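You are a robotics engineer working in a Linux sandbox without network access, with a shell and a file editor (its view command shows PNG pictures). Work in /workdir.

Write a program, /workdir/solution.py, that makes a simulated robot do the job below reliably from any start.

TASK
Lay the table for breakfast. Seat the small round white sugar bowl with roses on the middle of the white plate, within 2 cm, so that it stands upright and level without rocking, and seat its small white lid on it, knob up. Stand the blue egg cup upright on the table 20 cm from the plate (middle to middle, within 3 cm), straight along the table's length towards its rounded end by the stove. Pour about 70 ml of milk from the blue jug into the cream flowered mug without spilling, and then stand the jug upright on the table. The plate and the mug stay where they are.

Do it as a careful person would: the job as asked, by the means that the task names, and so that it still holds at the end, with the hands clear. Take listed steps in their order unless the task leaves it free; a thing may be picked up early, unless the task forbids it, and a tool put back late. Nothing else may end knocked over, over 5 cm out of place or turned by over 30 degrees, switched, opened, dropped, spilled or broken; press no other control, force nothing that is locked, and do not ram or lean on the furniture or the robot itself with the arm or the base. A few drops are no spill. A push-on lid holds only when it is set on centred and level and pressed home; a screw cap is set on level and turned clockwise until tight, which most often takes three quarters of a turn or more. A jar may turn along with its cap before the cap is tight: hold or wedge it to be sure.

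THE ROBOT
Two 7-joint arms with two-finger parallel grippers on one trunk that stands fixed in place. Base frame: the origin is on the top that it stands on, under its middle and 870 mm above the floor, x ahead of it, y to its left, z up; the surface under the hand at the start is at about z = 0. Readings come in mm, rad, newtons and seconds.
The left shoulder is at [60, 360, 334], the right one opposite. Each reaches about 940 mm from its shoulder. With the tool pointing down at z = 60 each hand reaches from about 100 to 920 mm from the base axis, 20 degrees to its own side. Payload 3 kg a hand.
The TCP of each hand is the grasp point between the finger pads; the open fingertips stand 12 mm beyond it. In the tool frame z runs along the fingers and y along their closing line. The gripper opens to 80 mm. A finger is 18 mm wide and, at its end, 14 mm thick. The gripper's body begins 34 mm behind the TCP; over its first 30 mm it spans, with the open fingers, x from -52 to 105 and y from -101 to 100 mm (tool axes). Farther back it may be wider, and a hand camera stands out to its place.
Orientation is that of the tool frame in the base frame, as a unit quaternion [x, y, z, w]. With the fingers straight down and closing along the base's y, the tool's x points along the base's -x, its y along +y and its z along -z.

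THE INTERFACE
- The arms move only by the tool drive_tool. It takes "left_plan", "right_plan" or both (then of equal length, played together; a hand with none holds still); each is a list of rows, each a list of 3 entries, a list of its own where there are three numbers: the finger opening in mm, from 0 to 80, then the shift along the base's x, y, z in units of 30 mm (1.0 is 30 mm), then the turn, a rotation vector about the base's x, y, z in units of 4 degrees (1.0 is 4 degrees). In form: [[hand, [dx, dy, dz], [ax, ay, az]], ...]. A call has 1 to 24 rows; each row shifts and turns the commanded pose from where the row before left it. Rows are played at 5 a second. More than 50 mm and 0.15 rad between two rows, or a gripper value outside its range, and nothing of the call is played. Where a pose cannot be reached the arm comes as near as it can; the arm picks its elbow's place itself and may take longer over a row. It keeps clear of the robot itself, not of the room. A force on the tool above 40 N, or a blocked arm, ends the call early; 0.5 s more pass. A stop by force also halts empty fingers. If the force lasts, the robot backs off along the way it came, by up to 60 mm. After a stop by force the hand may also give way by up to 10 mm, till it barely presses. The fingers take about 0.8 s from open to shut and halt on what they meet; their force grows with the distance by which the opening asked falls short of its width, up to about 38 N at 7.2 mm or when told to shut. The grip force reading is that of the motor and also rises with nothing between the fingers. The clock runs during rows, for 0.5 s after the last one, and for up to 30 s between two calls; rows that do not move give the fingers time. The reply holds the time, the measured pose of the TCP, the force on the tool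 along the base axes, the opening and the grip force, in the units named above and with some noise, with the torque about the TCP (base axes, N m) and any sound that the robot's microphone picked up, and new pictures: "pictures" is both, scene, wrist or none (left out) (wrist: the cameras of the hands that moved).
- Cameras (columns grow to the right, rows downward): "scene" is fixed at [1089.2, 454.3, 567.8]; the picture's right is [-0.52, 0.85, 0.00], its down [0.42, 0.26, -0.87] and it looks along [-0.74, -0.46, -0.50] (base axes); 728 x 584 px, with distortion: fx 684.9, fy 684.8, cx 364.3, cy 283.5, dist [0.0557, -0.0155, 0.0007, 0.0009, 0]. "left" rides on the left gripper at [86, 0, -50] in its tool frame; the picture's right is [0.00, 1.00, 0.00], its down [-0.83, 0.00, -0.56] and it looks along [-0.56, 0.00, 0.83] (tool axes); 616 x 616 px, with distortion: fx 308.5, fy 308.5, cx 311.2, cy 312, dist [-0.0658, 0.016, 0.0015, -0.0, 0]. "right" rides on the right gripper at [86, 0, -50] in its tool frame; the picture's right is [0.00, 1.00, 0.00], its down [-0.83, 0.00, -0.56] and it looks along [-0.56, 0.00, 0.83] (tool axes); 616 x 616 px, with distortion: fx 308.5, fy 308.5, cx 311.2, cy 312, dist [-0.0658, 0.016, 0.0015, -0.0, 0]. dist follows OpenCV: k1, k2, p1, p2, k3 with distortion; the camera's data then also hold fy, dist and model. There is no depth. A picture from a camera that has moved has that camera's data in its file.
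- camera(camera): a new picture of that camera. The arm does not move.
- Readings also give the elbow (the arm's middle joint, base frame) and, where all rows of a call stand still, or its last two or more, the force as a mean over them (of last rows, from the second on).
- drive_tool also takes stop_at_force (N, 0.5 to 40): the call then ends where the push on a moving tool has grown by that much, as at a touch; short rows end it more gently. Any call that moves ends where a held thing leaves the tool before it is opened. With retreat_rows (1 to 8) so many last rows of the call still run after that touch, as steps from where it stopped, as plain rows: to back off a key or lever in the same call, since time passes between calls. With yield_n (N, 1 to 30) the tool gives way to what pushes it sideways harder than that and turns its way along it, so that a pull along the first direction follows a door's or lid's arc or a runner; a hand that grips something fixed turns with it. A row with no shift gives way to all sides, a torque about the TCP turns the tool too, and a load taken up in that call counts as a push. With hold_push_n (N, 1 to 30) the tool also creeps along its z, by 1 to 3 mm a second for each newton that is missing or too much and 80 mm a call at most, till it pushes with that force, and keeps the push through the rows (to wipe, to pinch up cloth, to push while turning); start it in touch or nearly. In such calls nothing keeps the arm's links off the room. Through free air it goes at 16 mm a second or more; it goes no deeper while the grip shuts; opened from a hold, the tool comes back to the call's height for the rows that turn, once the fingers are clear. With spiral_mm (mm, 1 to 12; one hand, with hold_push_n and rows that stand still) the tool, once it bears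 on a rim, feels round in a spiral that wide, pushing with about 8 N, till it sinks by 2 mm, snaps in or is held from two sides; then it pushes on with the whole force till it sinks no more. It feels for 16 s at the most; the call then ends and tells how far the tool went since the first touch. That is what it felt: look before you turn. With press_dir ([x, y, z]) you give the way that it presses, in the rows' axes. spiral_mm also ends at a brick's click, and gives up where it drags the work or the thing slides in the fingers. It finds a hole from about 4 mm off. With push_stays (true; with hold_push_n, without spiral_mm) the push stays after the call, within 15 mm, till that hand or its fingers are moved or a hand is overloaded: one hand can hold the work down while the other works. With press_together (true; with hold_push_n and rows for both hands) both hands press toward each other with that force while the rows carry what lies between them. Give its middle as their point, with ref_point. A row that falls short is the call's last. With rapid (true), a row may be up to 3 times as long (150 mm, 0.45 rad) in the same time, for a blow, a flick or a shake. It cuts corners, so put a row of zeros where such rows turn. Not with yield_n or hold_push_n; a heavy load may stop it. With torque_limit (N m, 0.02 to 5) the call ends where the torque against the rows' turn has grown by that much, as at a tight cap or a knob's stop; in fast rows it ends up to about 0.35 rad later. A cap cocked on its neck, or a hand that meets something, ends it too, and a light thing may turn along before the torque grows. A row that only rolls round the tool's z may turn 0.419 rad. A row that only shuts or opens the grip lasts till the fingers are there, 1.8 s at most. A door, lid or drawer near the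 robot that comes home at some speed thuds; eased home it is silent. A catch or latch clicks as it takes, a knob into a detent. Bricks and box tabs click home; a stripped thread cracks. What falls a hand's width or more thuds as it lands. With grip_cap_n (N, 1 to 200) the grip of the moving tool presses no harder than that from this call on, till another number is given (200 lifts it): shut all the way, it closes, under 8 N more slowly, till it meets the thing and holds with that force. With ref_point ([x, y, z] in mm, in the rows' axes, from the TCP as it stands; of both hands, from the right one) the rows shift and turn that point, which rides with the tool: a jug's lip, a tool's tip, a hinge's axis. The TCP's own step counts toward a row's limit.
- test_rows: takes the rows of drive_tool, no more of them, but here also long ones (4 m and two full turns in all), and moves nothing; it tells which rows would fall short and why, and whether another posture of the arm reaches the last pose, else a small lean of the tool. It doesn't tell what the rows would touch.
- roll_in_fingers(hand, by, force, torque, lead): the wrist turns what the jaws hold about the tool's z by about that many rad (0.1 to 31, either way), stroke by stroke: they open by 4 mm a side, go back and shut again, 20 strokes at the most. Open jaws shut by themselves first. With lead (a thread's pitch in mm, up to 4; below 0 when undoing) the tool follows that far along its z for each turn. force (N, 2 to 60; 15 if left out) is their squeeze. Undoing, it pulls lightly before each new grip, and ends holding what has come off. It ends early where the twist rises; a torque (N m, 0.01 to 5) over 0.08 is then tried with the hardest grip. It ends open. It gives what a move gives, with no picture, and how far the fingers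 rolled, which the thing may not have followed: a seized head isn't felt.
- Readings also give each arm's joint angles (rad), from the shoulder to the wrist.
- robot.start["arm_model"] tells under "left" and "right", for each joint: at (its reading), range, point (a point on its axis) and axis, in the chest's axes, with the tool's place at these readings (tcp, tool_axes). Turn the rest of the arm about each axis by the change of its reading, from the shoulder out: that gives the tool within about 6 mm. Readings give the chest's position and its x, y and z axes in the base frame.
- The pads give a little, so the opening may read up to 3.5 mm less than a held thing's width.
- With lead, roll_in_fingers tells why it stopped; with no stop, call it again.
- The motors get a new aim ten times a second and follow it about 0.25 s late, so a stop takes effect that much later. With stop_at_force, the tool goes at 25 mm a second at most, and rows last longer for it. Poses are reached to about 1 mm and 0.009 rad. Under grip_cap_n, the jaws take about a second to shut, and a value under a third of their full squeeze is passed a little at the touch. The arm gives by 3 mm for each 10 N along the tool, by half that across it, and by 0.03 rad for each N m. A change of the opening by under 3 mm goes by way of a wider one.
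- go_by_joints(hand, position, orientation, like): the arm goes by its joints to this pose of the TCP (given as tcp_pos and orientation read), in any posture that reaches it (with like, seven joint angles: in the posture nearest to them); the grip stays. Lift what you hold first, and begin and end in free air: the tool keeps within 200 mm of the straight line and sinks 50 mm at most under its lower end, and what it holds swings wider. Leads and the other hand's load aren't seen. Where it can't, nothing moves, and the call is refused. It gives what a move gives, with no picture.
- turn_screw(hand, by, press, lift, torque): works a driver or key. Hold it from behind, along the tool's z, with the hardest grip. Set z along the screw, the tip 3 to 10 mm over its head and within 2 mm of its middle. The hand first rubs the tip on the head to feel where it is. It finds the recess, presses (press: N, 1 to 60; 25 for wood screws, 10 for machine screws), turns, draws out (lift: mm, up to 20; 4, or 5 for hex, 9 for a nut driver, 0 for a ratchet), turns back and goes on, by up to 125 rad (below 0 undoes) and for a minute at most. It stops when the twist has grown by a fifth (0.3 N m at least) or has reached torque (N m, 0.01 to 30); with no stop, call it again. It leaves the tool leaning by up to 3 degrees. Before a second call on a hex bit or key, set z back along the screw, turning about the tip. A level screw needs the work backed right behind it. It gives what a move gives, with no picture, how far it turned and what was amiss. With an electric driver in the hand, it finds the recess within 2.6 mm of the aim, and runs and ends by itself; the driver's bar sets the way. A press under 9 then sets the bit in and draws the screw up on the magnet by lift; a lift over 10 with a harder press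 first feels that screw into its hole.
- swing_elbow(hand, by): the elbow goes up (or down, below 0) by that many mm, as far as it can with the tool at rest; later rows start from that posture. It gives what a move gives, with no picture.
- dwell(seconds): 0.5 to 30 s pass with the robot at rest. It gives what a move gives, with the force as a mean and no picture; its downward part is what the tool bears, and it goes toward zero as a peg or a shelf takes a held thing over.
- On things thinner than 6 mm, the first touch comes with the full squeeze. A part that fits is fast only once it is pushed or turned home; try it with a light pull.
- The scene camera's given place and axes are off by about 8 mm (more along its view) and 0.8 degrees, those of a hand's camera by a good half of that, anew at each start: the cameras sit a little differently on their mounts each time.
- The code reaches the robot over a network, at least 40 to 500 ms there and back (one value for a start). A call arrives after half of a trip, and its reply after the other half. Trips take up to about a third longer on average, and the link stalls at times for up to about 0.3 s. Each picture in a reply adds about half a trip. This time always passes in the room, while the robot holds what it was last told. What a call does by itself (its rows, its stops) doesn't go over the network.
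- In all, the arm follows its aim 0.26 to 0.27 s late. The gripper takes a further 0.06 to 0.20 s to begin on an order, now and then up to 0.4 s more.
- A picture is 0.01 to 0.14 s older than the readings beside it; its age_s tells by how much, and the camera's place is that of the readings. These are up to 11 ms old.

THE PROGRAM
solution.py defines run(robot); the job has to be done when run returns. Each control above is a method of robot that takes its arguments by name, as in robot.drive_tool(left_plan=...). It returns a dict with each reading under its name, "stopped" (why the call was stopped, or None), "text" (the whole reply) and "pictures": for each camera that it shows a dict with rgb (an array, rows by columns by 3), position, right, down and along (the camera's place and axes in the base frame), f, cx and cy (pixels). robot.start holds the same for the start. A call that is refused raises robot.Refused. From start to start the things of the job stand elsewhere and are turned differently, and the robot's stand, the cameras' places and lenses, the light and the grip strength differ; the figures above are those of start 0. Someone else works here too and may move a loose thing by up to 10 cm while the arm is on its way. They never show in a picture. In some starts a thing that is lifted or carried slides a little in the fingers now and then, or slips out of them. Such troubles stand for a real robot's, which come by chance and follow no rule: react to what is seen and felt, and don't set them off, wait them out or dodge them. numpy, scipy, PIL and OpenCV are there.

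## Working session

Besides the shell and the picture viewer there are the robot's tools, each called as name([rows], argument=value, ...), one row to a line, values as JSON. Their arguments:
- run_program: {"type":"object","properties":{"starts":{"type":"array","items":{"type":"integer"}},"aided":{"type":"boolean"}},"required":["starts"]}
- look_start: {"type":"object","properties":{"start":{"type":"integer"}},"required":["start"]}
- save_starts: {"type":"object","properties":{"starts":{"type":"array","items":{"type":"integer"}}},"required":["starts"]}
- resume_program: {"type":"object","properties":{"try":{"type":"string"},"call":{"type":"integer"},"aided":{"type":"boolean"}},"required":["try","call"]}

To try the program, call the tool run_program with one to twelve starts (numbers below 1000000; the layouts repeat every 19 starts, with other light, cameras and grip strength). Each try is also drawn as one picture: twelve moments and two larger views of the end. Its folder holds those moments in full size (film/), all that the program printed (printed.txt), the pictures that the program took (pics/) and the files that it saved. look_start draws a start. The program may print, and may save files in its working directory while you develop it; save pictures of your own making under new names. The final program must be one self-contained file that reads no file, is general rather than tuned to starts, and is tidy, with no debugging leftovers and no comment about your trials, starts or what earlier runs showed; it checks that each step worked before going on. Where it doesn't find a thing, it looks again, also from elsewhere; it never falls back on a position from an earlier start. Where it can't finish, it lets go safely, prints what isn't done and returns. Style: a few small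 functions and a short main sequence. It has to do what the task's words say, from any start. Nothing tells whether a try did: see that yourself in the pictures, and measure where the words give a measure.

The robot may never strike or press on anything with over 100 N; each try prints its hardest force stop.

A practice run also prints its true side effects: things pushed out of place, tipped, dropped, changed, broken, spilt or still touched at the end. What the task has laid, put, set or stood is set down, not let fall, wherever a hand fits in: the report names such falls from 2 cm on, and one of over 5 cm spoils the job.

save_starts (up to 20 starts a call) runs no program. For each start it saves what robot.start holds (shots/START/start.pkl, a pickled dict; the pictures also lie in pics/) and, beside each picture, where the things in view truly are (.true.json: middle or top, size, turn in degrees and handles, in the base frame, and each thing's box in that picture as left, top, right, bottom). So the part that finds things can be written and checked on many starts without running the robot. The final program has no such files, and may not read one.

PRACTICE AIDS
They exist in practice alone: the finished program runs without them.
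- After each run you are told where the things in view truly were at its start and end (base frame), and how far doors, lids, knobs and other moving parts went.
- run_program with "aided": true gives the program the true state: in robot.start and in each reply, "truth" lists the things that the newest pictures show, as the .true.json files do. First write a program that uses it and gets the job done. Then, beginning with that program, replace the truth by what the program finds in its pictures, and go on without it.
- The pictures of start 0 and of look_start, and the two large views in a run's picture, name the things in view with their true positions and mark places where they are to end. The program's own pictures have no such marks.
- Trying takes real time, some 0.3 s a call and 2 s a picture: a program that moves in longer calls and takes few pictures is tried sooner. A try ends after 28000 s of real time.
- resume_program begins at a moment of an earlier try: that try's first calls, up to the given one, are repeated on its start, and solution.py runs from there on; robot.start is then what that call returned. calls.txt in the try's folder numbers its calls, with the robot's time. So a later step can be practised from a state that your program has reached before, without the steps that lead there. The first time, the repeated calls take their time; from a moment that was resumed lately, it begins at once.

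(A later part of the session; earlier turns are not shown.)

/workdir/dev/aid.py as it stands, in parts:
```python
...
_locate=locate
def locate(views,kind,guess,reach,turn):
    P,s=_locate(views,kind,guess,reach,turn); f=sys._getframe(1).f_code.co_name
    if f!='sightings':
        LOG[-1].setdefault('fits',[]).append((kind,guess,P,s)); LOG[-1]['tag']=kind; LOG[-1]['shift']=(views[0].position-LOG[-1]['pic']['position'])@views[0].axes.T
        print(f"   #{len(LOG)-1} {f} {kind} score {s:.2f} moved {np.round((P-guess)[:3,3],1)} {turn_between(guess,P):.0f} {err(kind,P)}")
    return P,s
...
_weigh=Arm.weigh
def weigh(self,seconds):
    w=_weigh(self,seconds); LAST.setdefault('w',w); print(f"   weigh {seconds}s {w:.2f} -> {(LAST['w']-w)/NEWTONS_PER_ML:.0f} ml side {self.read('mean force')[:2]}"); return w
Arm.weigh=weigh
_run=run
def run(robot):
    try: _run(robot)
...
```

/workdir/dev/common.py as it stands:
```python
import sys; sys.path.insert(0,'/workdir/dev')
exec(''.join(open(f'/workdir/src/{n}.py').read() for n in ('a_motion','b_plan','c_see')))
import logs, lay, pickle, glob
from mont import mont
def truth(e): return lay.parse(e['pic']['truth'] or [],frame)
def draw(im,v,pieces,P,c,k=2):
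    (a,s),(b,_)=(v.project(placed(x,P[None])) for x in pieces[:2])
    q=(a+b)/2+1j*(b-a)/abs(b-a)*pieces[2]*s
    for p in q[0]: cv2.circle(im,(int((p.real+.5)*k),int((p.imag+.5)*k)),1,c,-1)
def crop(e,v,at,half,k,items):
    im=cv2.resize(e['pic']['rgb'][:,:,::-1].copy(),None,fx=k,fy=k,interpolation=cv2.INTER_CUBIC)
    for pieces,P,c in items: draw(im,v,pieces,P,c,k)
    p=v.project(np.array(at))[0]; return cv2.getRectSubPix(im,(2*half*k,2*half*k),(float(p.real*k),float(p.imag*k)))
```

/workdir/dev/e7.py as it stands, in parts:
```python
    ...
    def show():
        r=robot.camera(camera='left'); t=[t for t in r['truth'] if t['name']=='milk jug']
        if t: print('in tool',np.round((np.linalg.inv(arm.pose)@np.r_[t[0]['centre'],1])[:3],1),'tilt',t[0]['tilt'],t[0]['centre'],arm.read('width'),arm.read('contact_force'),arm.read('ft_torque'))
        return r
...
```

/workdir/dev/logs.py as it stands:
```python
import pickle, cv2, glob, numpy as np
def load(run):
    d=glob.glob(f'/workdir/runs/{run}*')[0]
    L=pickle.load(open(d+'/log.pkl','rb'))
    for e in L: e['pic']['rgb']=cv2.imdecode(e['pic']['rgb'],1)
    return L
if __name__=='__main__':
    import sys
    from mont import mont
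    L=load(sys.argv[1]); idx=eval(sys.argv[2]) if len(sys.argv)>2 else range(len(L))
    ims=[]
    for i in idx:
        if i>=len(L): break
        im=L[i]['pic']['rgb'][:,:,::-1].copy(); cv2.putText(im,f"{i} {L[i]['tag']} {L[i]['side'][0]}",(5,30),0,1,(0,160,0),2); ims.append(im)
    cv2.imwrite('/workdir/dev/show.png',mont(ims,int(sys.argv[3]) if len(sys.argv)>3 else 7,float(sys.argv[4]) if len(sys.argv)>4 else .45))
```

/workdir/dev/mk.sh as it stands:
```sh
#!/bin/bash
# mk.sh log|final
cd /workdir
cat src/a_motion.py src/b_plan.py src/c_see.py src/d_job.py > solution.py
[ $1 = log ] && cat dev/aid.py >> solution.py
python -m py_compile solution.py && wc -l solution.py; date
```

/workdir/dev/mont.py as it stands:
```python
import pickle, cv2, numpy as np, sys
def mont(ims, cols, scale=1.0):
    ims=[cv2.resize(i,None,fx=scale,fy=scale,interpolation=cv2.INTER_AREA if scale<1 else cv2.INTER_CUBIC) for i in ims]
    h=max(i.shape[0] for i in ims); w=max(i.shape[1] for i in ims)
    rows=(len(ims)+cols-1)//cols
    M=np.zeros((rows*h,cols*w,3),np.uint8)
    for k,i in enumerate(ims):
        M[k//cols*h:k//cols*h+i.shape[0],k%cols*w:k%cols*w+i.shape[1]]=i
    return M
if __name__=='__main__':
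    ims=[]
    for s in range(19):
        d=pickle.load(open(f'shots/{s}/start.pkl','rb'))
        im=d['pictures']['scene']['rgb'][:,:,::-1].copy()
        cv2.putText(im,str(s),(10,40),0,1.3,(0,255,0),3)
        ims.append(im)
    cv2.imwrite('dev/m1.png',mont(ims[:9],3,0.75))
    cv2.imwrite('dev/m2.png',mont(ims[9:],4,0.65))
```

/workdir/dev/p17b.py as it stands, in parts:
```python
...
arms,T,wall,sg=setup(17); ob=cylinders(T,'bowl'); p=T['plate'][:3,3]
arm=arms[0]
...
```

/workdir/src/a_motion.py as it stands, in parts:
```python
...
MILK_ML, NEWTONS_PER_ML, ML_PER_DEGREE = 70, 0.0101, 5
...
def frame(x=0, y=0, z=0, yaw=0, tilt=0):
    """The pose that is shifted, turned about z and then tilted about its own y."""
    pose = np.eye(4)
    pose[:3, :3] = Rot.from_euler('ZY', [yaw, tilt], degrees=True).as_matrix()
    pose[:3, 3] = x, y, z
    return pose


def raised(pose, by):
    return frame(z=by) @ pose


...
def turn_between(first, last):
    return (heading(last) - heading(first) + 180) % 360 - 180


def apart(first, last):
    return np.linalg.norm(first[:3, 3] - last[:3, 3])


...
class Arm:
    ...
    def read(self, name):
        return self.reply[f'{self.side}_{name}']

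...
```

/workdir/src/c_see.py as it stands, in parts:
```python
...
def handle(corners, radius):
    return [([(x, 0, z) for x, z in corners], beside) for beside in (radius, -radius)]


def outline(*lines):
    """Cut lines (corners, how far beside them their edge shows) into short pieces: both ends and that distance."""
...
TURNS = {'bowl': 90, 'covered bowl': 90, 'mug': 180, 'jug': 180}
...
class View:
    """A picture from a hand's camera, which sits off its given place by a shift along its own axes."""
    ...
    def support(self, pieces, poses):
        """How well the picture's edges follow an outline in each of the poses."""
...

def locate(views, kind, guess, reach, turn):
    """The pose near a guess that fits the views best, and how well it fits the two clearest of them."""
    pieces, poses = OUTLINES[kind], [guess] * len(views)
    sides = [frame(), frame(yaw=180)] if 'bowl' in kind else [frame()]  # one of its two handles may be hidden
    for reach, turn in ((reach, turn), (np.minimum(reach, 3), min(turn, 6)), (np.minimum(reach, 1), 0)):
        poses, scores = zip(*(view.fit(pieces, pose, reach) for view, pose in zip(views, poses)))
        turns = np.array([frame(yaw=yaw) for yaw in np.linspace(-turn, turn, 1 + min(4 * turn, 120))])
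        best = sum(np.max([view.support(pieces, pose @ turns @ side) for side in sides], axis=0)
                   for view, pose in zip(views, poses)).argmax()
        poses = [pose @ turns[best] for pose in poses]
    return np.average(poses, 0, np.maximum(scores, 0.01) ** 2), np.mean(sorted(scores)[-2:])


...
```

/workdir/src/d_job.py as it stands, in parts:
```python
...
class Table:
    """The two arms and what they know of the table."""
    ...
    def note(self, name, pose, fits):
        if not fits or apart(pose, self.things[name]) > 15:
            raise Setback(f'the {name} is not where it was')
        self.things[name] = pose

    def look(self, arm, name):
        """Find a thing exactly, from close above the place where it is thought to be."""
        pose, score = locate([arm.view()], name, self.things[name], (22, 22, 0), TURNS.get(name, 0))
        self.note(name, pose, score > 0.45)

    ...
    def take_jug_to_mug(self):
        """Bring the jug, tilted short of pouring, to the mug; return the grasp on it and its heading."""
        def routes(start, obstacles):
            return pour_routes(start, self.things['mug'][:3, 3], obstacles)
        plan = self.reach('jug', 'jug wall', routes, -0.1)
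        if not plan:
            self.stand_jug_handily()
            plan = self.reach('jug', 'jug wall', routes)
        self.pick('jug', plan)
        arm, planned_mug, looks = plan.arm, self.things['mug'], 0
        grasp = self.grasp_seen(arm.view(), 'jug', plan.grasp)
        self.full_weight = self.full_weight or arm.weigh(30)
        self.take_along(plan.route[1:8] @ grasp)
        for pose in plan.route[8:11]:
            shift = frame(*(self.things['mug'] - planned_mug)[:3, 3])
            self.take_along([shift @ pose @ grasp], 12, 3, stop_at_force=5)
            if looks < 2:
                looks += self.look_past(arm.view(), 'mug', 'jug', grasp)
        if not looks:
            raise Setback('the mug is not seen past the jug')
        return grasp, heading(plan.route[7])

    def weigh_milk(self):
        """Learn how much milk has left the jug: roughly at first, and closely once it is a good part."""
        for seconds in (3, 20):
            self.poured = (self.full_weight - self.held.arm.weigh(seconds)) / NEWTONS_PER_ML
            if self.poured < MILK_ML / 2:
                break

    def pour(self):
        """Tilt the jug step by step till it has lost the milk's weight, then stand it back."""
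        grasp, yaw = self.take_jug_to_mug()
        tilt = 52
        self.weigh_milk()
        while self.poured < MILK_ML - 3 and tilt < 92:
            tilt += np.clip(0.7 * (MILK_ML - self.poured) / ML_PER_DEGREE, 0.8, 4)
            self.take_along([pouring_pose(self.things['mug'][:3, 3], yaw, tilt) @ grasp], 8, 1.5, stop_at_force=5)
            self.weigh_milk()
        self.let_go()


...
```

run_program(starts=[38,39,41,42,43], aided=true)

```text
start 38: the program ran to its end; ended at 422 s after 145 calls; force stops 0; side effects: none; picture: runs/031_start38/film.png
truly, at the start (base frame, mm): rose sugar bowl middle [330.0, -481.0, 39.0], turned 155.0 degrees; side plate top [332.0, -149.0, 6.0], turned -180.0 degrees; sugar bowl lid middle [364.0, -340.0, 21.0], turned 121.0 degrees; egg cup middle [530.0, 69.0, 31.0], turned 0.0 degrees; work table top [250.0, -40.0, 0.0], turned -180.0 degrees; milk jug middle [314.0, 202.0, 50.0], turned -175.0 degrees; flowered mug middle [514.0, 369.0, 32.0], turned 129.0 degrees; side plate middle [332.0, -149.0, 10.0], turned -180.0 degrees
truly, at the end (base frame, mm): rose sugar bowl middle [328.0, -148.0, 45.0], turned 155.0 degrees; sugar bowl lid middle [328.0, -148.0, 102.0], turned 121.0 degrees; egg cup middle [334.0, -348.0, 31.0], turned 0.0 degrees; work table top [250.0, -40.0, 0.0], turned -180.0 degrees; milk jug middle [313.0, 206.0, 50.0], turned -174.0 degrees; flowered mug middle [514.0, 369.0, 32.0], turned 129.0 degrees
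72 72 50] to [ 331. -149.   50.] t 56
   #6 look bowl score 0.79 moved [2.1 1.7 0. ] 0 err [2.3 0.6 0. ] yaw 0
   grip 73.8 24.0 [-0.4, -0.3, 0.1] None
   #7 grasp_seen bowl score 0.41 moved [ 5.5 -1.   2.6] 0 err [ 5.5 -0.4 10.3] yaw -1 TILT 7
   #7 past plate share 0.28 score 0.86 moved [3.2 1. ] err [2.1 1.4 0. ]
   contact 8.2
   #8 look bowl score 0.76 moved [-4.2  0.6  0. ] 6 err [1.9 1.1 0. ] yaw 6
plan 624 -> #0 lid left score 0.85 lean -0 spin 180 heights [ 50 114 114 114 114 114 114] to [ 330. -147.  114.] t 105
   #9 look lid score 0.90 moved [0.6 0.4 0. ] 0 err [0.3 1.1 0. ]
   grip 15.2 23.4 [0.6, 0.1, -0.2] None
   #10 grasp_seen lid score 0.57 moved [-1.1  0.5  2.4] 0 err [-0.5  1.1  1.6]
   #10 past bowl share 1.00 score 0.94 moved [-2.  0.] err [-0.2  1.1  0. ] yaw 6
   contact 1.2
   #11 look lid score 0.88 moved [ 0.  -0.4  0. ] 0 err [-0.2  0.7  0. ]
plan 857 -> #0 cup left score 0.88 lean -0 spin 180 heights [30 30 30 30 50 50 50] to [ 334. -348.   50.] t 146
   #12 look cup score 0.82 moved [ 1.5 -2.2  0. ] 0 err [0.7 0.7 0. ]
   grip 48.6 23.8 [-0.6, 0.5, 0.5] None
   contact 0.8
   #13 look cup score 0.82 moved [0.4 0.2 0. ] 0 err [0.5 0.6 0. ]
plan 5 -> #0 jug wall right score 0.19 lean 20 spin 51 heights [30 30 30 30 94 94 94] to [523. 256.  94.] t 190
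   #14 look jug score 0.77 moved [ 0.  -1.5  0. ] 0 err [0.4 0.9 0. ] yaw -2
   grip 6.3 23.4 [-0.5, 0.1, -0.7] None
   #15 grasp_seen jug score 0.66 moved [-1.5  3.3  0.2] 3 err [-0.6  2.6  2.6] yaw 1
   weigh 30s 3.56 -> 0 ml side [-0.04, 0.01]
   #16 past mug HIDDEN
   #17 past mug share 0.51 score 0.95 moved [ 1.5 -3.4] err [1.2 2.2 0. ] yaw -0
   #18 past mug share 0.48 score 0.83 moved [-0.1  0.3] err [1.  2.5 0. ] yaw -0
   weigh 3s 3.50 -> 6 ml side [0.14, -0.02]
   weigh 3s 3.59 -> -3 ml side [-0.05, 0.0]
   weigh 3s 3.44 -> 12 ml side [-0.02, -0.06]
   weigh 3s 3.33 -> 23 ml side [-0.06, -0.08]
   weigh 3s 3.13 -> 43 ml side [0.0, -0.14]
   weigh 20s 2.97 -> 58 ml side [-0.04, 0.0]
   weigh 3s 3.05 -> 50 ml side [-0.1, 0.0]
   weigh 20s 2.93 -> 62 ml side [0.01, -0.02]
   weigh 3s 2.80 -> 75 ml side [0.08, -0.1]
   weigh 20s 2.99 -> 56 ml side [0.05, 0.03]
   weigh 3s 2.88 -> 67 ml side [0.13, -0.15]
   weigh 20s 2.82 -> 73 ml side [-0.08, 0.08]
   contact 1.6
survey #19 t 419 plate err [-1.   0.6  0. ] | jug err [0.5 2.  0. ] yaw -2 | cup err [-0.2  1.8  0. ] | mug err [-0.7  5.6  0. ] yaw 0 | bowl err [-0.7  0.3  0. ] yaw -1 | lid err [-0.7  0.3  0. ]
The table is laid.

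start 39: the program ran to its end; ended at 400 s after 142 calls; force stops 0; side effects: none; picture: runs/031_start39/film.png
truly, at the start (base frame, mm): rose sugar bowl middle [232.0, -306.0, 39.0], turned 140.0 degrees; side plate top [337.0, -42.0, 6.0], turned -180.0 degrees; sugar bowl lid middle [520.0, -391.0, 21.0], turned -92.0 degrees; egg cup middle [483.0, -162.0, 31.0], turned 169.0 degrees; milk jug middle [254.0, 195.0, 50.0], turned 89.0 degrees; flowered mug middle [489.0, 293.0, 32.0], turned 120.0 degrees; side plate middle [337.0, -42.0, 10.0], turned -180.0 degrees
truly, at the end (base frame, mm): rose sugar bowl middle [337.0, -42.0, 45.0], turned 136.0 degrees; sugar bowl lid middle [338.0, -41.0, 102.0], turned -92.0 degrees; egg cup middle [342.0, -241.0, 31.0], turned 168.0 degrees; work table top [200.0, 10.0, 0.0], turned -180.0 degrees; milk jug middle [253.0, 195.0, 50.0], turned 89.0 degrees; flowered mug middle [489.0, 293.0, 32.0], turned 120.0 degrees
0] to [337. -45.  50.] t 57
   #6 look bowl score 0.75 moved [-1.1  3.9  0. ] 4 err [-1.   0.8  0. ] yaw -0
   grip 73.6 21.9 [0.1, 0.9, 0.1] None
   #7 grasp_seen bowl score 0.71 moved [ 0.7 -0.2  0.2] 1 err [-0.1  0.6  0.3] yaw -1
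   #7 past plate share 0.30 score 0.92 moved [0.3 4.3] err [0.2 0.8 0. ]
   contact 0.8
   #8 look bowl score 0.75 moved [-1.1  0.8  0. ] 0 err [-0.8  1.6  0. ] yaw -0
plan 432 -> #0 lid right score 0.87 lean -0 spin 180 heights [ 30  30  92  92 114 114 114] to [336. -40. 114.] t 99
   #9 look lid score 0.92 moved [-0.2  3.5  0. ] 0 err [ 0.2 -0.4  0. ]
   grip 15.4 22.0 [0.2, -0.3, 0.3] None
   #10 grasp_seen lid score 0.53 moved [ 1.2 -0.6  1.9] 0 err [-1.1 -0.4  0.7]
   #10 past bowl share 1.00 score 0.94 moved [ 0.4 -1.7] err [-0.4 -0.1  0. ] yaw -0
   contact 0.3
   #11 look lid score 0.82 moved [1. 0. 0.] 0 err [-0.4 -1.1  0. ]
plan 888 -> #0 cup left score 0.93 lean -0 spin 180 heights [50 50 50 50 50 50 30] to [ 341. -241.   30.] t 142
   #12 look cup score 0.81 moved [-0.   1.5  0. ] 0 err [ 0.4 -0.9  0. ]
   grip 47.0 21.6 [0.1, 1.1, -0.2] None
   contact -1.0
   #13 look cup score 0.80 moved [ 1.5 -0.6  0. ] 0 err [ 0.2 -0.8  0. ]
plan 12 -> #0 jug wall right score 0.58 lean 20 spin -51 heights [30 30 30 30 94 94 94] to [499. 173.  94.] t 176
   #14 look jug score 0.77 moved [1.  3.6 0. ] 0 err [1.1 0.7 0. ] yaw 0
   grip 6.4 22.2 [-1.0, -0.1, 1.0] None
   #15 grasp_seen jug score 0.68 moved [-0.6  1.   1. ] 0 err [0.1 0.5 1.8] yaw -1
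   weigh 30s 3.55 -> 0 ml side [0.01, 0.03]
   #16 past mug HIDDEN
   #17 past mug share 0.49 score 0.95 moved [0.6 0.6] err [0.2 0.3 0. ] yaw 0
   #18 past mug share 0.45 score 0.91 moved [-0.5  0.4] err [-0.4  0.7  0. ] yaw 0
   weigh 3s 3.54 -> 1 ml side [-0.04, 0.14]
   weigh 3s 3.61 -> -6 ml side [-0.02, 0.06]
   weigh 3s 3.63 -> -8 ml side [-0.08, 0.2]
   weigh 3s 3.30 -> 25 ml side [-0.03, 0.04]
   weigh 3s 3.17 -> 38 ml side [-0.02, 0.1]
   weigh 20s 2.98 -> 56 ml side [-0.02, -0.04]
   weigh 3s 3.01 -> 53 ml side [-0.06, -0.03]
   weigh 20s 2.99 -> 55 ml side [0.02, -0.04]
   weigh 3s 2.87 -> 67 ml side [-0.05, -0.08]
   weigh 20s 2.89 -> 65 ml side [0.0, 0.0]
   weigh 3s 2.95 -> 59 ml side [-0.03, 0.04]
   weigh 20s 2.80 -> 74 ml side [0.06, 0.01]
   contact 0.3
survey #19 t 397 plate err [-0.1 -3.   0. ] | jug err [-0.3 -3.6  0. ] yaw -1 | cup err [ 0.3 -1.5  0. ] | mug err [-0.7 -0.4  0. ] yaw 0 | bowl err [ 0.3 -2.8  0. ] yaw 0 | lid err [-0.7 -3.8  0. ]
The table is laid.

start 41: the program ran to its end; ended at 485 s after 163 calls; force stops 0; side effects: none; picture: runs/031_start41/film.png
truly, at the start (base frame, mm): rose sugar bowl middle [233.0, -294.0, 39.0], turned 103.0 degrees; side plate top [285.0, -118.0, 6.0], turned -180.0 degrees; sugar bowl lid middle [426.0, -293.0, 21.0], turned -74.0 degrees; egg cup middle [504.0, -55.0, 31.0], turned -120.0 degrees; work table top [250.0, 60.0, 0.0], turned -180.0 degrees; milk jug middle [192.0, 136.0, 50.0], turned 38.0 degrees; flowered mug middle [336.0, 225.0, 32.0], turned 88.0 degrees; side plate middle [285.0, -118.0, 10.0], turned -180.0 degrees
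truly, at the end (base frame, mm): rose sugar bowl middle [282.0, -121.0, 45.0], turned 94.0 degrees; sugar bowl lid middle [282.0, -121.0, 102.0], turned -73.0 degrees; egg cup middle [288.0, -320.0, 31.0], turned -121.0 degrees; work table top [250.0, 60.0, 0.0], turned -180.0 degrees; milk jug middle [188.0, 140.0, 50.0], turned 34.0 degrees; flowered mug middle [336.0, 225.0, 32.0], turned 88.0 degrees
.2 0. ] 0 err [-0.2  0.2  0. ]
plan 707 -> #0 cup left score 0.88 lean -0 spin 180 heights [30 30 30 30 30 50 50] to [ 282. -319.   50.] t 158
   #12 look cup score 0.80 moved [-1.8 -2.7  0. ] 0 err [ 0.8 -1.   0. ]
   grip 48.4 23.7 [0.8, 0.0, 0.6] None
   STOP stopped in row 12 (left hand): the held thing left the tool; the commanded pose is now the measured one at [ 518. -190.   81.] aim [ 282. -319.  100.] t 170.4 F [-1.6, -0.1, -0.7] w 0.1 q [0.515, 0.899, 0.461, 1.468, -0.469, 0.883, 1.129] ["left joints allow a turn about the tool's z of: [5.061, -1.571]", 'stopped in row 12 (left hand): the held thing left the tool; the commanded pose is now the measured one']
Setback: the left arm stopped: stopped in row 12 (left hand): the held thing left the tool; the commanded pose is now the measured one.
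survey #13 t 198 plate err [1.9 0.1 0. ] | jug err [1.1 2.7 0. ] yaw -1 | cup err [2.  0.8 0. ] | mug err [1.1 4.  0. ] yaw 2 | bowl err [1.5 0.2 0. ] yaw 4 | lid err [1.5 0.2 0. ]
plan 661 -> #3 cup left score 0.93 lean -0 spin -30 heights [30 30 50 50 50 50 50] to [ 287. -318.   50.] t 228
   #19 look cup score 0.78 moved [-4.1  0.8  0. ] 0 err [-2.1  1.6  0. ]
   grip 48.5 24.0 [0.6, -0.6, -0.1] None
   contact -1.0
   #20 look cup score 0.80 moved [-1.4 -0.6  0. ] 0 err [-2.5  1.5  0. ]
plan 12 -> #0 jug wall right score 0.70 lean 20 spin -51 heights [30 94 94 94 94 94 94] to [319. 253.  94.] t 272
   #21 look jug score 0.76 moved [ 0.5 -2.3  0. ] 0 err [1.6 0.4 0. ] yaw -1
   grip 6.3 24.1 [0.8, -1.0, -0.8] None
   #22 grasp_seen jug score 0.61 moved [0.4 2.9 0.6] 0 err [1.4 1.7 1.8] yaw 0
   weigh 30s 3.54 -> 0 ml side [0.06, -0.04]
   #23 past mug share 0.68 score 0.98 moved [-1.2 -3.3] err [-0.   0.7  0. ] yaw 2
   #24 past mug share 0.43 score 0.91 moved [-0.5  0.7] err [-0.5  1.4  0. ] yaw 2
   weigh 3s 3.52 -> 2 ml side [-0.06, 0.04]
   weigh 3s 3.59 -> -5 ml side [0.02, 0.11]
   weigh 3s 3.34 -> 20 ml side [-0.12, 0.09]
   weigh 3s 3.33 -> 21 ml side [-0.21, -0.09]
   weigh 3s 3.11 -> 43 ml side [-0.07, -0.02]
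   weigh 20s 3.01 -> 52 ml side [0.01, 0.02]
   weigh 3s 2.98 -> 55 ml side [0.08, 0.03]
   weigh 20s 2.93 -> 60 ml side [-0.01, 0.0]
   weigh 3s 2.97 -> 56 ml side [-0.15, -0.11]
   weigh 20s 2.86 -> 67 ml side [0.05, 0.07]
   contact 2.5
survey #25 t 481 plate err [ 2.1 -0.   0. ] | jug err [1.4 1.2 0. ] yaw 0 | cup err [0.1 1.2 0. ] | mug err [1.3 3.4 0. ] yaw 2 | bowl err [ 0.9  0.1 -0. ] yaw 0 | lid err [0.9 0.1 0. ]
The table is laid.

start 42: the program ran to its end; ended at 444 s after 160 calls; force stops 0; side effects: none; picture: runs/031_start42/film.png
truly, at the start (base frame, mm): rose sugar bowl middle [166.0, 77.0, 39.0], turned -97.0 degrees; side plate top [290.0, 301.0, 6.0], turned 180.0 degrees; sugar bowl lid middle [523.0, 45.0, 21.0], turned -100.0 degrees; egg cup middle [524.0, 195.0, 31.0], turned 125.0 degrees; work table top [250.0, 110.0, 0.0], turned 180.0 degrees; milk jug middle [52.0, 616.0, 50.0], turned -8.0 degrees; flowered mug middle [446.0, 620.0, 32.0], turned 4.0 degrees; side plate middle [290.0, 301.0, 10.0], turned 180.0 degrees
truly, at the end (base frame, mm): rose sugar bowl middle [293.0, 302.0, 45.0], turned -102.0 degrees; sugar bowl lid middle [294.0, 300.0, 102.0], turned -100.0 degrees; egg cup middle [295.0, 99.0, 31.0], turned 124.0 degrees; work table top [250.0, 110.0, 0.0], turned 180.0 degrees; milk jug middle [492.0, -69.0, 50.0], turned 44.0 degrees; flowered mug middle [446.0, 620.0, 32.0], turned 4.0 degrees
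ct 0.8
   #8 look bowl score 0.66 moved [ 0.9  0.7 -0. ] 0 err [-0.4 -1.5 -0. ] yaw 0
plan 700 -> #0 lid right score 0.85 lean -0 spin 180 heights [ 30  92  92 114 114 114 114] to [293. 301. 114.] t 92
   #9 look lid score 0.91 moved [-1.5 -5.7  0. ] 0 err [ 0.4 -1.4  0. ]
   grip 15.2 20.0 [0.5, 0.9, -0.5] None
   #10 grasp_seen lid score 0.58 moved [ 0.6 -0.2  1.4] 0 err [ 0.5 -0.4  0.4]
   #10 past bowl share 1.00 score 0.89 moved [ 0.9 -1.6] err [ 0.5 -3.1 -0. ] yaw 0
   contact 0.2
   #11 look lid score 0.89 moved [ 0.6 -1.2  0. ] 0 err [ 0.1 -1.4  0. ]
plan 828 -> #0 cup right score 0.94 lean -0 spin 180 heights [30 30 30 50 50 50 30] to [295. 101.  30.] t 132
   #12 look cup score 0.83 moved [-0.9 -6.5  0. ] 0 err [ 0.2 -1.3  0. ]
   grip 48.4 20.0 [0.3, -0.5, 0.9] None
   contact -0.1
   #13 look cup score 0.80 moved [-0.2 -2.6  0. ] 0 err [-0.1 -0.8  0. ]
plan 0 -> None
plan 18 -> #0 jug left score 0.67 lean 33 spin 30 heights [ 30 153 153 153 153  30  30] to [480. -80.  30.] t 177
   #14 look jug score 0.83 moved [ 3.3 -3.   0. ] 0 err [ 2.4 -1.   0. ] yaw 2
   grip 60.0 19.8 [-0.8, -0.1, 3.9] None
   contact -0.4
   #15 look jug score 0.86 moved [-0.  -2.8  0. ] 0 err [0.9 0.2 0. ] yaw 2
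plan 12 -> #0 jug wall left score 0.78 lean 20 spin -51 heights [30 30 50 50 94 94 94] to [460. 659.  94.] t 216
   #16 look jug score 0.79 moved [ 0.5 -0.3  0. ] -1 err [ 1.4 -0.1  0. ] yaw 1
   grip 6.5 20.2 [0.3, -0.1, 0.0] None
   #17 grasp_seen jug score 0.68 moved [0.9 1.3 1.3] -0 err [1.  0.3 1.7] yaw 0
   weigh 30s 3.60 -> 0 ml side [0.01, -0.02]
   #18 past mug share 0.70 score 0.98 moved [ 2.7 -6.4] err [3.  0.5 0. ] yaw 2
   #19 past mug share 0.54 score 0.87 moved [0.7 0.4] err [3.7 0.8 0. ] yaw 2
   weigh 3s 3.67 -> -7 ml side [0.05, -0.02]
   weigh 3s 3.67 -> -7 ml side [0.09, -0.09]
   weigh 3s 3.39 -> 21 ml side [-0.17, -0.02]
   weigh 3s 3.29 -> 31 ml side [-0.05, -0.1]
   weigh 3s 3.21 -> 39 ml side [-0.08, 0.11]
   weigh 20s 2.95 -> 64 ml side [0.05, -0.02]
   weigh 3s 3.16 -> 44 ml side [-0.07, -0.15]
   weigh 20s 2.97 -> 62 ml side [-0.01, 0.04]
   weigh 3s 2.97 -> 62 ml side [-0.03, 0.02]
   weigh 20s 3.02 -> 57 ml side [-0.02, 0.0]
   weigh 3s 3.00 -> 59 ml side [-0.13, 0.03]
   weigh 20s 2.90 -> 69 ml side [-0.03, -0.01]
   contact 0.6
survey #20 t 441 plate err [1.3 3.3 0. ] | jug err [-0.1  1.8  0. ] yaw -1 | cup err [1.1 3.  0. ] | mug err [-0.1  6.4  0. ] yaw 2 | bowl err [1.8 1.5 0. ] yaw 5 | lid err [0.8 3.5 0. ]
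The table is laid.

start 43: the program ran to its end; ended at 443 s after 169 calls; force stops 0; side effects: none; picture: runs/031_start43/film.png
truly, at the start (base frame, mm): rose sugar bowl middle [403.0, -288.0, 39.0], turned -71.0 degrees; side plate top [291.0, 164.0, 6.0], turned -180.0 degrees; sugar bowl lid middle [350.0, -141.0, 21.0], turned 82.0 degrees; egg cup middle [440.0, 152.0, 31.0], turned -1.0 degrees; work table top [250.0, 60.0, 0.0], turned -180.0 degrees; milk jug middle [298.0, 515.0, 50.0], turned -51.0 degrees; flowered mug middle [555.0, 400.0, 32.0], turned 72.0 degrees
truly, at the end (base frame, mm): rose sugar bowl middle [290.0, 165.0, 45.0], turned 166.0 degrees; sugar bowl lid middle [290.0, 166.0, 102.0], turned 90.0 degrees; egg cup middle [291.0, -36.0, 31.0], turned -1.0 degrees; work table top [250.0, 60.0, 0.0], turned -180.0 degrees; milk jug middle [296.0, 510.0, 50.0], turned -52.0 degrees; flowered mug middle [555.0, 400.0, 32.0], turned 72.0 degrees
ore 0.81 moved [ 0.9 -0.2  0. ] 88 err [ 0.1 -0.3  0. ] yaw -0
plan 647 -> #5 bowl left score 0.73 lean -15 spin 180 heights [72 72 72 72 50 50 50] to [293. 163.  50.] t 134
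   #15 look bowl score 0.55 moved [-0.9  0.4  0. ] 6 err [-0.8  0.2  0. ] yaw 6
   grip 74.9 22.4 [1.1, -0.3, 1.0] None
   #16 grasp_seen bowl score 0.51 moved [-2.1  0.5  0.2] -5 err [-1.8  0.7  2.3] yaw 1
   #16 past plate share 0.31 score 0.93 moved [-2.8  0.7] err [-1.1  0.1  0. ]
   contact 1.2
   #17 look bowl score 0.65 moved [ 0.9 -0.9  0. ] 2 err [ 0.8 -1.8  0. ] yaw 2
plan 824 -> #3 lid right score 0.88 lean -0 spin -90 heights [ 30  30  50 114 114 114 114] to [291. 163. 114.] t 181
   #18 look lid score 0.91 moved [-2.4  1.4  0. ] 0 err [-0.1  1.1  0. ]
   grip 3.5 26.6 [-0.3, -0.4, 0.2] None
   #19 grasp_seen lid score 0.65 moved [ 0.3 -1.1  0.8] 0 err [ 0.2 -0.5  1.7]
   #19 past bowl share 1.00 score 0.91 moved [-0.9  1.3] err [-0.1 -0.4  0. ] yaw 2
   contact 0.4
   #20 look lid score 0.82 moved [0.2 1.6 0. ] 0 err [0.1 0.2 0. ]
plan 815 -> #4 cup right score 0.88 lean -0 spin -0 heights [50 50 30 30 30 50 50] to [290. -36.  50.] t 224
   #21 look cup score 0.76 moved [-4.6 -1.   0. ] 0 err [-1.3  0.4  0. ]
   grip 48.5 23.5 [-0.8, -0.6, 0.4] None
   contact 0.7
   #22 look cup score 0.79 moved [ 1.5 -0.2  0. ] 0 err [ 0.4 -0.1  0. ]
plan 6 -> #5 jug wall left score 0.38 lean 20 spin 51 heights [30 30 30 94 94 94 94] to [546. 336.  94.] t 259
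   #23 look jug score 0.76 moved [-0.5  0.5  0. ] 0 err [-0.3  0.1  0. ] yaw -0
   grip 6.3 27.3 [-0.4, 0.7, 0.2] None
   #24 grasp_seen jug score 0.68 moved [ 0.4 -1.1 -0.6] 1 err [ 0.8 -0.3  2.3] yaw 1
   weigh 30s 3.58 -> 0 ml side [0.01, 0.02]
   #25 past mug share 0.71 score 0.96 moved [-2.2 -1.2] err [-0.2  0.2  0. ] yaw 0
   #26 past mug share 0.49 score 0.89 moved [-1.2 -3. ] err [-1.4 -2.8  0. ] yaw 0
   weigh 3s 3.63 -> -5 ml side [-0.01, 0.04]
   weigh 3s 3.43 -> 15 ml side [0.01, -0.11]
   weigh 3s 3.50 -> 8 ml side [-0.08, -0.07]
   weigh 3s 3.18 -> 40 ml side [0.04, -0.06]
   weigh 20s 3.15 -> 43 ml side [-0.04, -0.02]
   weigh 3s 2.90 -> 67 ml side [0.08, -0.12]
   weigh 20s 3.06 -> 51 ml side [-0.02, -0.06]
   weigh 3s 2.92 -> 65 ml side [-0.03, 0.08]
   weigh 20s 2.86 -> 71 ml side [-0.02, 0.03]
   contact 2.2
survey #27 t 440 plate err [ 1.7 -0.1  0. ] | jug err [-0.6 -0.2  0. ] yaw 3 | cup err [3.3 0.4 0. ] | mug err [2.1 2.  0. ] yaw -1 | bowl err [1.6 0.4 0. ] yaw 0 | lid err [ 1.6 -0.6  0. ]
The table is laid.
```

```bash
cd /workdir; cut -c1-250 runs/031_start43/printed.txt | head -16; python - <<'E'
import sys; sys.path.insert(0,'dev')
import logs
L=logs.load('031_start43')
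for t in L[-1]['pic']['truth']+L[-4]['pic']['truth']: print(t)
E
python dev/logs.py 031_start43 "range(6,16)" 5 0.42
```

```text
survey #0 t 21 plate err [ 1.9 -0.1  0. ] | jug err [-0.4 -0.9  0. ] yaw 2 | cup err [3.1 1.7 0. ] | mug err [2.  1.6 0. ] yaw 0 | bowl err [ 2.8 -1.3  0. ] yaw -0 | lid err [ 2.2 -0.7  0. ]
plan 616 -> #0 bowl right score 0.83 lean -15 spin -0 heights [72 72 72 72 72 50 50] to [293. 164.  50.] t 55
   #6 look bowl score 0.11 moved [ 7.5 10.2  0. ] 86 err [ 66.3 -35.1   0. ] yaw 88
Setback: the bowl is not where it was.
survey #7 t 76 plate err [ 1.7 -0.6  0. ] | jug err [ 0.3 -0.5  0. ] yaw -0 | cup err [3.3 1.4 0. ] | mug err [2.  1.4 0. ] yaw 0 | bowl err [ 2.7 -1.7  0. ] yaw 1 | lid err [ 2.3 -0.3  0. ]
plan 635 -> #0 bowl left score 0.79 lean 15 spin 180 heights [72 72 72 72 72 50 50] to [293. 163.  50.] t 102
   #13 look bowl score 0.73 moved [-3.6  1.7  0. ] -90 err [-0.9 -0.   0. ] yaw -89
plan 618 -> #3 bowl left score 0.66 lean 15 spin 25 heights [72 72 72 72 50 50 50] to [293. 163.  50.] t 118
   #14 look bowl score 0.81 moved [ 0.9 -0.2  0. ] 88 err [ 0.1 -0.3  0. ] yaw -0
plan 647 -> #5 bowl left score 0.73 lean -15 spin 180 heights [72 72 72 72 50 50 50] to [293. 163.  50.] t 134
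   #15 look bowl score 0.55 moved [-0.9  0.4  0. ] 6 err [-0.8  0.2  0. ] yaw 6
   grip 74.9 22.4 [1.1, -0.3, 1.0] None
   #16 grasp_seen bowl score 0.51 moved [-2.1  0.5  0.2] -5 err [-1.8  0.7  2.3] yaw 1
   #16 past plate share 0.31 score 0.93 moved [-2.8  0.7] err [-1.1  0.1  0. ]
   contact 1.2
   #17 look bowl score 0.65 moved [ 0.9 -0.9  0. ] 2 err [ 0.8 -1.8  0. ] yaw 2
{'name': 'rose sugar bowl', 'centre': [290.0, 165.0, 45.0], 'size': [111.0, 94.0, 78.0], 'yaw': 166.0, 'tilt': 0, 'foot_top_z': [6.0, 85.0]}
{'name': 'side plate', 'top': [291.0, 164.0, 6.0], 'size': [117.0, 117.0], 'yaw': -180.0}
{'name': 'sugar bowl lid', 'centre': [290.0, 166.0, 102.0], 'size': [80.0, 80.0, 42.0], 'yaw': 90.0, 'tilt': 0, 'foot_top_z': [81.0, 123.0]}
{'name': 'egg cup', 'centre': [291.0, -36.0, 31.0], 'size': [50.0, 50.0, 62.0], 'yaw': -1.0, 'tilt': 0, 'foot_top_z': [0.0, 62.0]}
{'name': 'work table', 'top': [250.0, 60.0, 0.0], 'size': [640.0, 1200.0], 'yaw': -180.0}
{'name': 'milk jug', 'centre': [296.0, 510.0, 50.0], 'size': [115.0, 75.0, 100.0], 'yaw': -52.0, 'tilt': 0, 'foot_top_z': [0.0, 100.0], 'handles': [[329.0, 469.0, 64.0]]}
{'name': 'flowered mug', 'centre': [555.0, 400.0, 32.0], 'size': [111.0, 72.0, 64.0], 'yaw': 72.0, 'tilt': 0, 'foot_top_z': [0.0, 64.0], 'handles': [[570.0, 446.0, 37.0]]}
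{'name': 'rose sugar bowl', 'centre': [290.0, 165.0, 45.0], 'size': [111.0, 94.0, 78.0], 'yaw': 166.0, 'tilt': 0, 'foot_top_z': [6.0, 85.0]}
{'name': 'side plate', 'top': [291.0, 164.0, 6.0], 'size': [117.0, 117.0], 'yaw': -180.0}
{'name': 'sugar bowl lid', 'centre': [290.0, 166.0, 102.0], 'size': [80.0, 80.0, 42.0], 'yaw': 90.0, 'tilt': 0, 'foot_top_z': [81.0, 123.0]}
{'name': 'egg cup', 'centre': [291.0, -36.0, 31.0], 'size': [50.0, 50.0, 62.0], 'yaw': -1.0, 'tilt': 0, 'foot_top_z': [0.0, 62.0]}
{'name': 'work table', 'top': [250.0, 60.0, 0.0], 'size': [640.0, 1200.0], 'yaw': -180.0}
{'name': 'milk jug', 'centre': [296.0, 510.0, 50.0], 'size': [115.0, 75.0, 100.0], 'yaw': -52.0, 'tilt': 0, 'foot_top_z': [0.0, 100.0], 'handles': [[329.0, 469.0, 64.0]]}
{'name': 'flowered mug', 'centre': [555.0, 400.0, 32.0], 'size': [111.0, 72.0, 64.0], 'yaw': 72.0, 'tilt': 0, 'foot_top_z': [0.0, 64.0], 'handles': [[570.0, 446.0, 37.0]]}
{'name': 'side plate', 'centre': [291.0, 164.0, 10.0], 'size': [200.0, 197.0, 20.0], 'yaw': -180.0, 'tilt': 0, 'foot_top_z': [0.0, 20.0]}
```

View /workdir/dev/show.png

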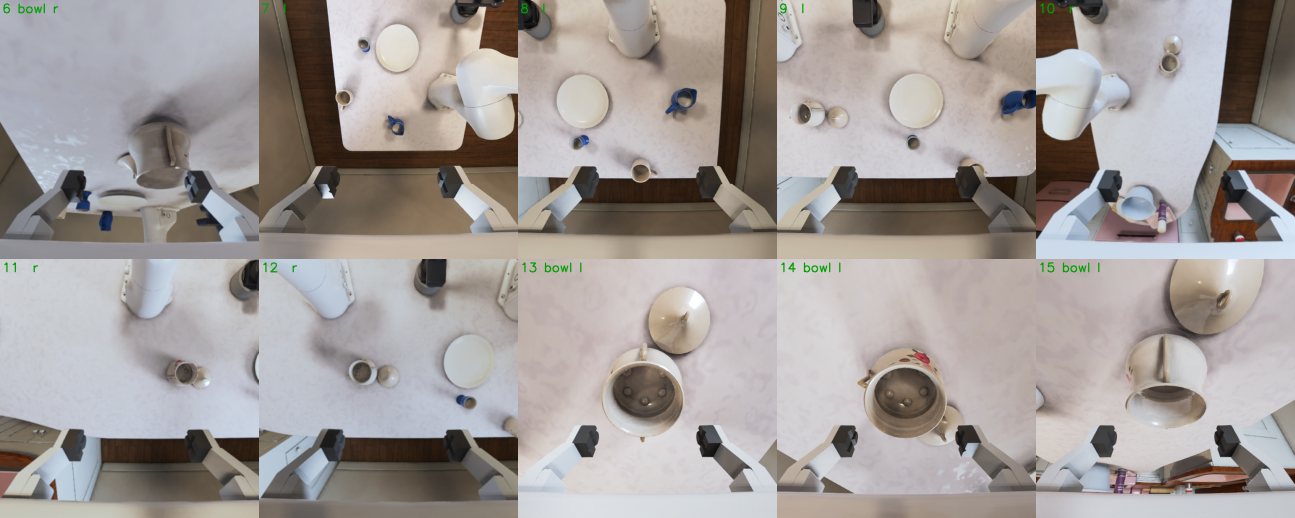

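```bash
cd /workdir; cat > dev/t7.py <<'E'
exec(open('/workdir/dev/common.py').read())
L=logs.load('031_start43'); ims=[]
for i in (13,14,15):
    e=L[i]; v=View(e['pic'],e['shift']); T=truth(e); k,g,P,s=e['fits'][0]
    H=outline(*handle([(40, 75), (45.5, 74), (44.5, 50), (51.5, 31)], 2.4))
    ims.append(crop(e,v,raised(T['bowl'],50)[:3,3],140,2,[(H,T['bowl'],(0,200,0)),(H,T['bowl']@frame(yaw=180),(0,200,0)),(H,P,(0,0,255)),(H,P@frame(yaw=180),(0,0,255))]))
    Q=T['bowl'].copy(); Q[:3,3]=P[:3,3]
    print(i,np.round(v.support(H,np.array([Q@frame(yaw=y) for y in range(-180,180,3)]))*100).astype(int))
cv2.imwrite('dev/show.png',mont(ims,3,0.9))
E
python dev/t7.py
```

```text
13 [ 24   7  -8 -12  -4  -4  -1   0   1   1  -6   2   1   3   1  -7   4   0
   4   9  15  18  18  19  16  10  10  11  15  22  30  23  21  18  11  15
  12   4   4  -5  -7  -2  -3  -7 -12 -16 -17 -29 -17 -34 -30 -35 -33 -42
 -42 -44 -49 -48 -46 -50 -33 -52 -39 -53 -51 -54 -53 -51 -40 -39 -29 -31
 -24 -15 -10 -11  -3 -12   2   8   7   0  13   9  13  22  31  30  20  18
  17  14  13  19  22  15  11  13   5  -3  -7   5  10   4   1  -9  -8  -9
  -1  -4   0  -3  -5  -3  -6  -6  -2 -24  27  11]
14 [  9  23  18  25  29  23  32  30  31  23  15  13  13  10  18  24  17  11
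  10  12   1 -12   6   6   0   7  20   3  25   8  23   5   7  14  -4  -5
   0 -12 -37 -22 -11 -13  -5  -5  -4  -2   5   6   7   4  -1   4   9   1
   4   2  -9  -3  12  35  62  18 -14 -16  -2   2  -5   8  15  24  22  21
  21  18  16  23  29  26  24  27  17   9   4  -8 -14 -31 -26 -33 -32 -32
 -26 -39 -43 -43 -43 -37 -42 -42 -40 -44 -38 -39 -37 -32 -29 -36 -19 -33
 -26 -30 -21 -21 -23  -6   2   0  -2   8   3   5]
15 [ 86  72  88  60  41  24  13   2   6   4   7   7  10  25  12  23  21  19
  17  19  14  11  11   9   6   9   8  12   5   7  11  16  17  19  31  26
  10  13  13 -18 -12  -9 -26 -21 -15 -21  -7 -19 -19 -22 -20 -23 -34 -37
 -41 -33 -25 -26 -21 -30 -21 -29 -20 -26 -18 -21  -7 -22  -9 -17 -25  -6
 -13   6   5  -4  17   1   2  -8  -8  -9   4  14  16  13  14  10   6  -2
  -3  -3  -7  -4   0  10  15  15   4   0   2   6   9  10   6   7   1  -1
  -1  -6  -6  -7  -8  -8  -5   2  10  12  52  39]
```

View /workdir/dev/show.png

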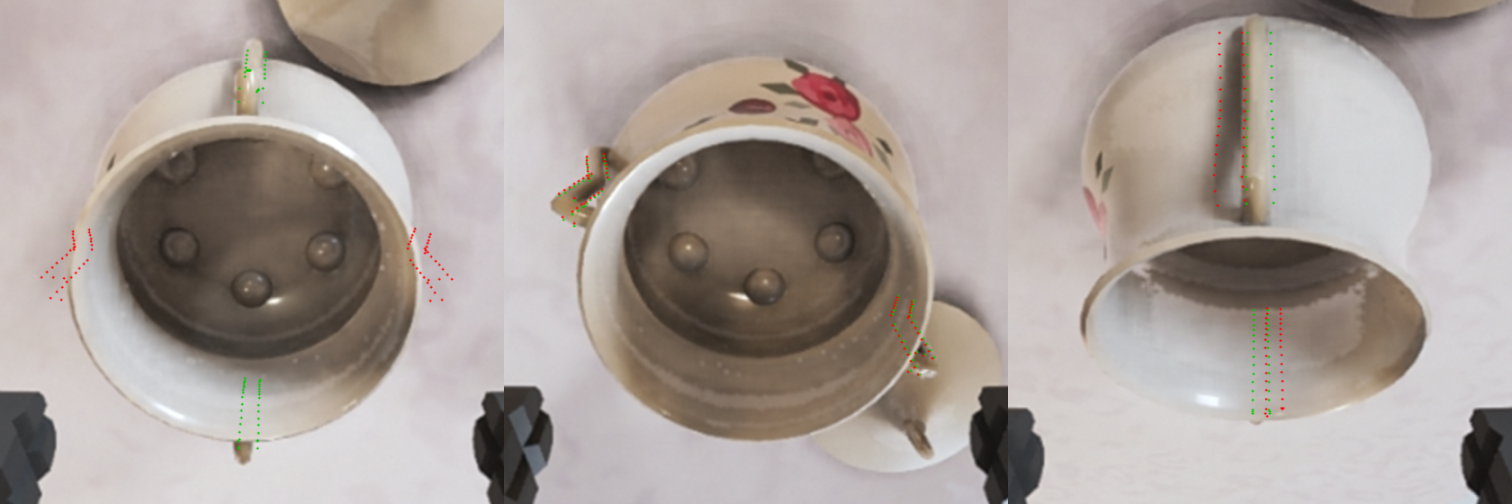

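```bash
cd /workdir; cat > dev/sub.py <<'E'
def sub(path, pairs):
    s=open(path).read()
    for a,b in pairs:
        assert s.count(a)==1,(path,a,s.count(a))
        s=s.replace(a,b)
    open(path,'w').write(s)
E
python - <<'E'
import sys; sys.path.insert(0,'dev')
from sub import sub
sub('src/c_see.py',[
('''def locate(views, kind, guess, reach, turn):
    """The pose near a guess that fits the views best, and how well it fits the two clearest of them."""
''','''def locate(views, kind, guess, reach, turn, trust=0):
    """The pose near a guess that fits the views best, and how well it fits the two clearest of them.
    To be taken, a pose half a turn from the guess must fit better by the trust that is put in the guess."""
'''),
('''        turns = np.array([frame(yaw=yaw) for yaw in np.linspace(-turn, turn, 1 + min(4 * turn, 120))])
        best = sum(np.max([view.support(pieces, pose @ turns @ side) for side in sides], axis=0)
                   for view, pose in zip(views, poses)).argmax()
        poses = [pose @ turns[best] for pose in poses]
''','''        yaws = np.linspace(-turn, turn, 1 + min(4 * turn, 120))
        turns = np.array([frame(yaw=yaw) for yaw in yaws])
        fits = sum(np.max([view.support(pieces, pose @ turns @ side) for side in sides], axis=0)
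                   for view, pose in zip(views, poses))
        poses = [pose @ turns[np.argmax(fits - trust * abs(yaws) / 180)] for pose in poses]
''')])
sub('src/d_job.py',[("(22, 22, 0), TURNS.get(name, 0))\n        self.note(name, pose, score > 0.45)","(22, 22, 0), TURNS.get(name, 0), trust=0.08)\n        self.note(name, pose, score > 0.45)")])
sub('dev/aid.py',[("def locate(views,kind,guess,reach,turn):\n    P,s=_locate(views,kind,guess,reach,turn)","def locate(views,kind,guess,reach,turn,trust=0):\n    P,s=_locate(views,kind,guess,reach,turn,trust)")])
E
cat > dev/t8.py <<'E'
exec(open('/workdir/dev/common.py').read())
for d in sorted(glob.glob('/workdir/runs/03[01]_*')):
    L=logs.load(d.split('/')[-1]); out=d[-7:]
    for i,e in enumerate(L):
        if e['tag'] in('bowl','jug') and e['width']>20 and e['width']<82 and e.get('fits'):
            k=e['tag']; T=truth(e)
            if k not in T or apart(T[k],e['fits'][0][1])>15 or (e['width']<78 and k=='bowl'): continue
            v=View(e['pic'],e['shift']); m=180 if k=='bowl' else 360; r=[]
            for off in (5,85):
                P,s=locate([v],k,frame(2,-2)@T[k]@frame(yaw=off),(8,8,0),TURNS[k],0.08); r.append(round((turn_between(T[k],P)+m/2)%m-m/2))
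            out+=f' | {i} {k} {r}'
    print(out,flush=True)
E
time python dev/t8.py; dev/mk.sh log
```

```text
start21 | 6 bowl [0, 0] | 8 bowl [-1, -1] | 14 jug [0, -2]
start29 | 6 bowl [1, 1] | 8 bowl [-4, -4] | 21 jug [0, -2]
start33 | 6 bowl [-1, -59] | 8 bowl [0, 0] | 14 jug [-1, -2] | 15 jug [-1, -2] | 16 jug [-1, -2]
start38 | 6 bowl [0, 6] | 8 bowl [2, 6] | 14 jug [-1, -2]
start39 | 6 bowl [0, 0] | 8 bowl [0, 0] | 14 jug [-1, -2]
start41 | 6 bowl [2, 2] | 8 bowl [-6, -6] | 21 jug [0, -2]
start42 | 6 bowl [1, 1] | 8 bowl [0, 1] | 14 jug [2, 0] | 15 jug [2, 1] | 16 jug [1, 0]
start43 | 13 bowl [-5, -89] | 14 bowl [0, 0] | 15 bowl [6, 6] | 17 bowl [3, 3] | 23 jug [-1, 0]
945 solution.py
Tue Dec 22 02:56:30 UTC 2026
real	0m12.711s
user	0m12.347s
sys	0m0.418s
```

```bash
cd /workdir; python - <<'E'
import sys; sys.path.insert(0,'dev')
from sub import sub
sub('src/d_job.py',[("self.full_weight or arm.weigh(30)","self.full_weight or (arm.weigh(30) + arm.weigh(30)) / 2"),
("for seconds in (3, 20):","for seconds in (3, 30):"),
("while self.poured < MILK_ML - 3 and tilt < 92:","while self.poured < MILK_ML - 2 and tilt < 92:")])
sub('dev/aid.py',[("_run=run\n","""_wm=Table.weigh_milk
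def weigh_milk(self):
    _wm(self); a=self.held.arm; print(f"   poured {self.poured:.0f} tool tilt {np.degrees(np.arccos(-a.pose[2,2])):.1f}")
    if self.poured>=MILK_ML-2:
        w=np.mean([_weigh(a,30) for _ in range(3)]); print(f"   CHECK full {self.full_weight:.3f} end {w:.3f} -> {(3.578-w)/NEWTONS_PER_ML:.1f} ml")
Table.weigh_milk=weigh_milk
_run=run
"""),
("""LAST.setdefault('w',w); print(f"   weigh {seconds}s {w:.2f} -> {(LAST['w']-w)/NEWTONS_PER_ML:.0f} ml side {self.read('mean force')[:2]}"); return w""",
"""f=np.hypot(*self.read('mean force')[:2]); f>0.35 and print('   side force',f); return w""")])
E
dev/mk.sh log
```

```text
951 solution.py
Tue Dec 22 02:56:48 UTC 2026
```

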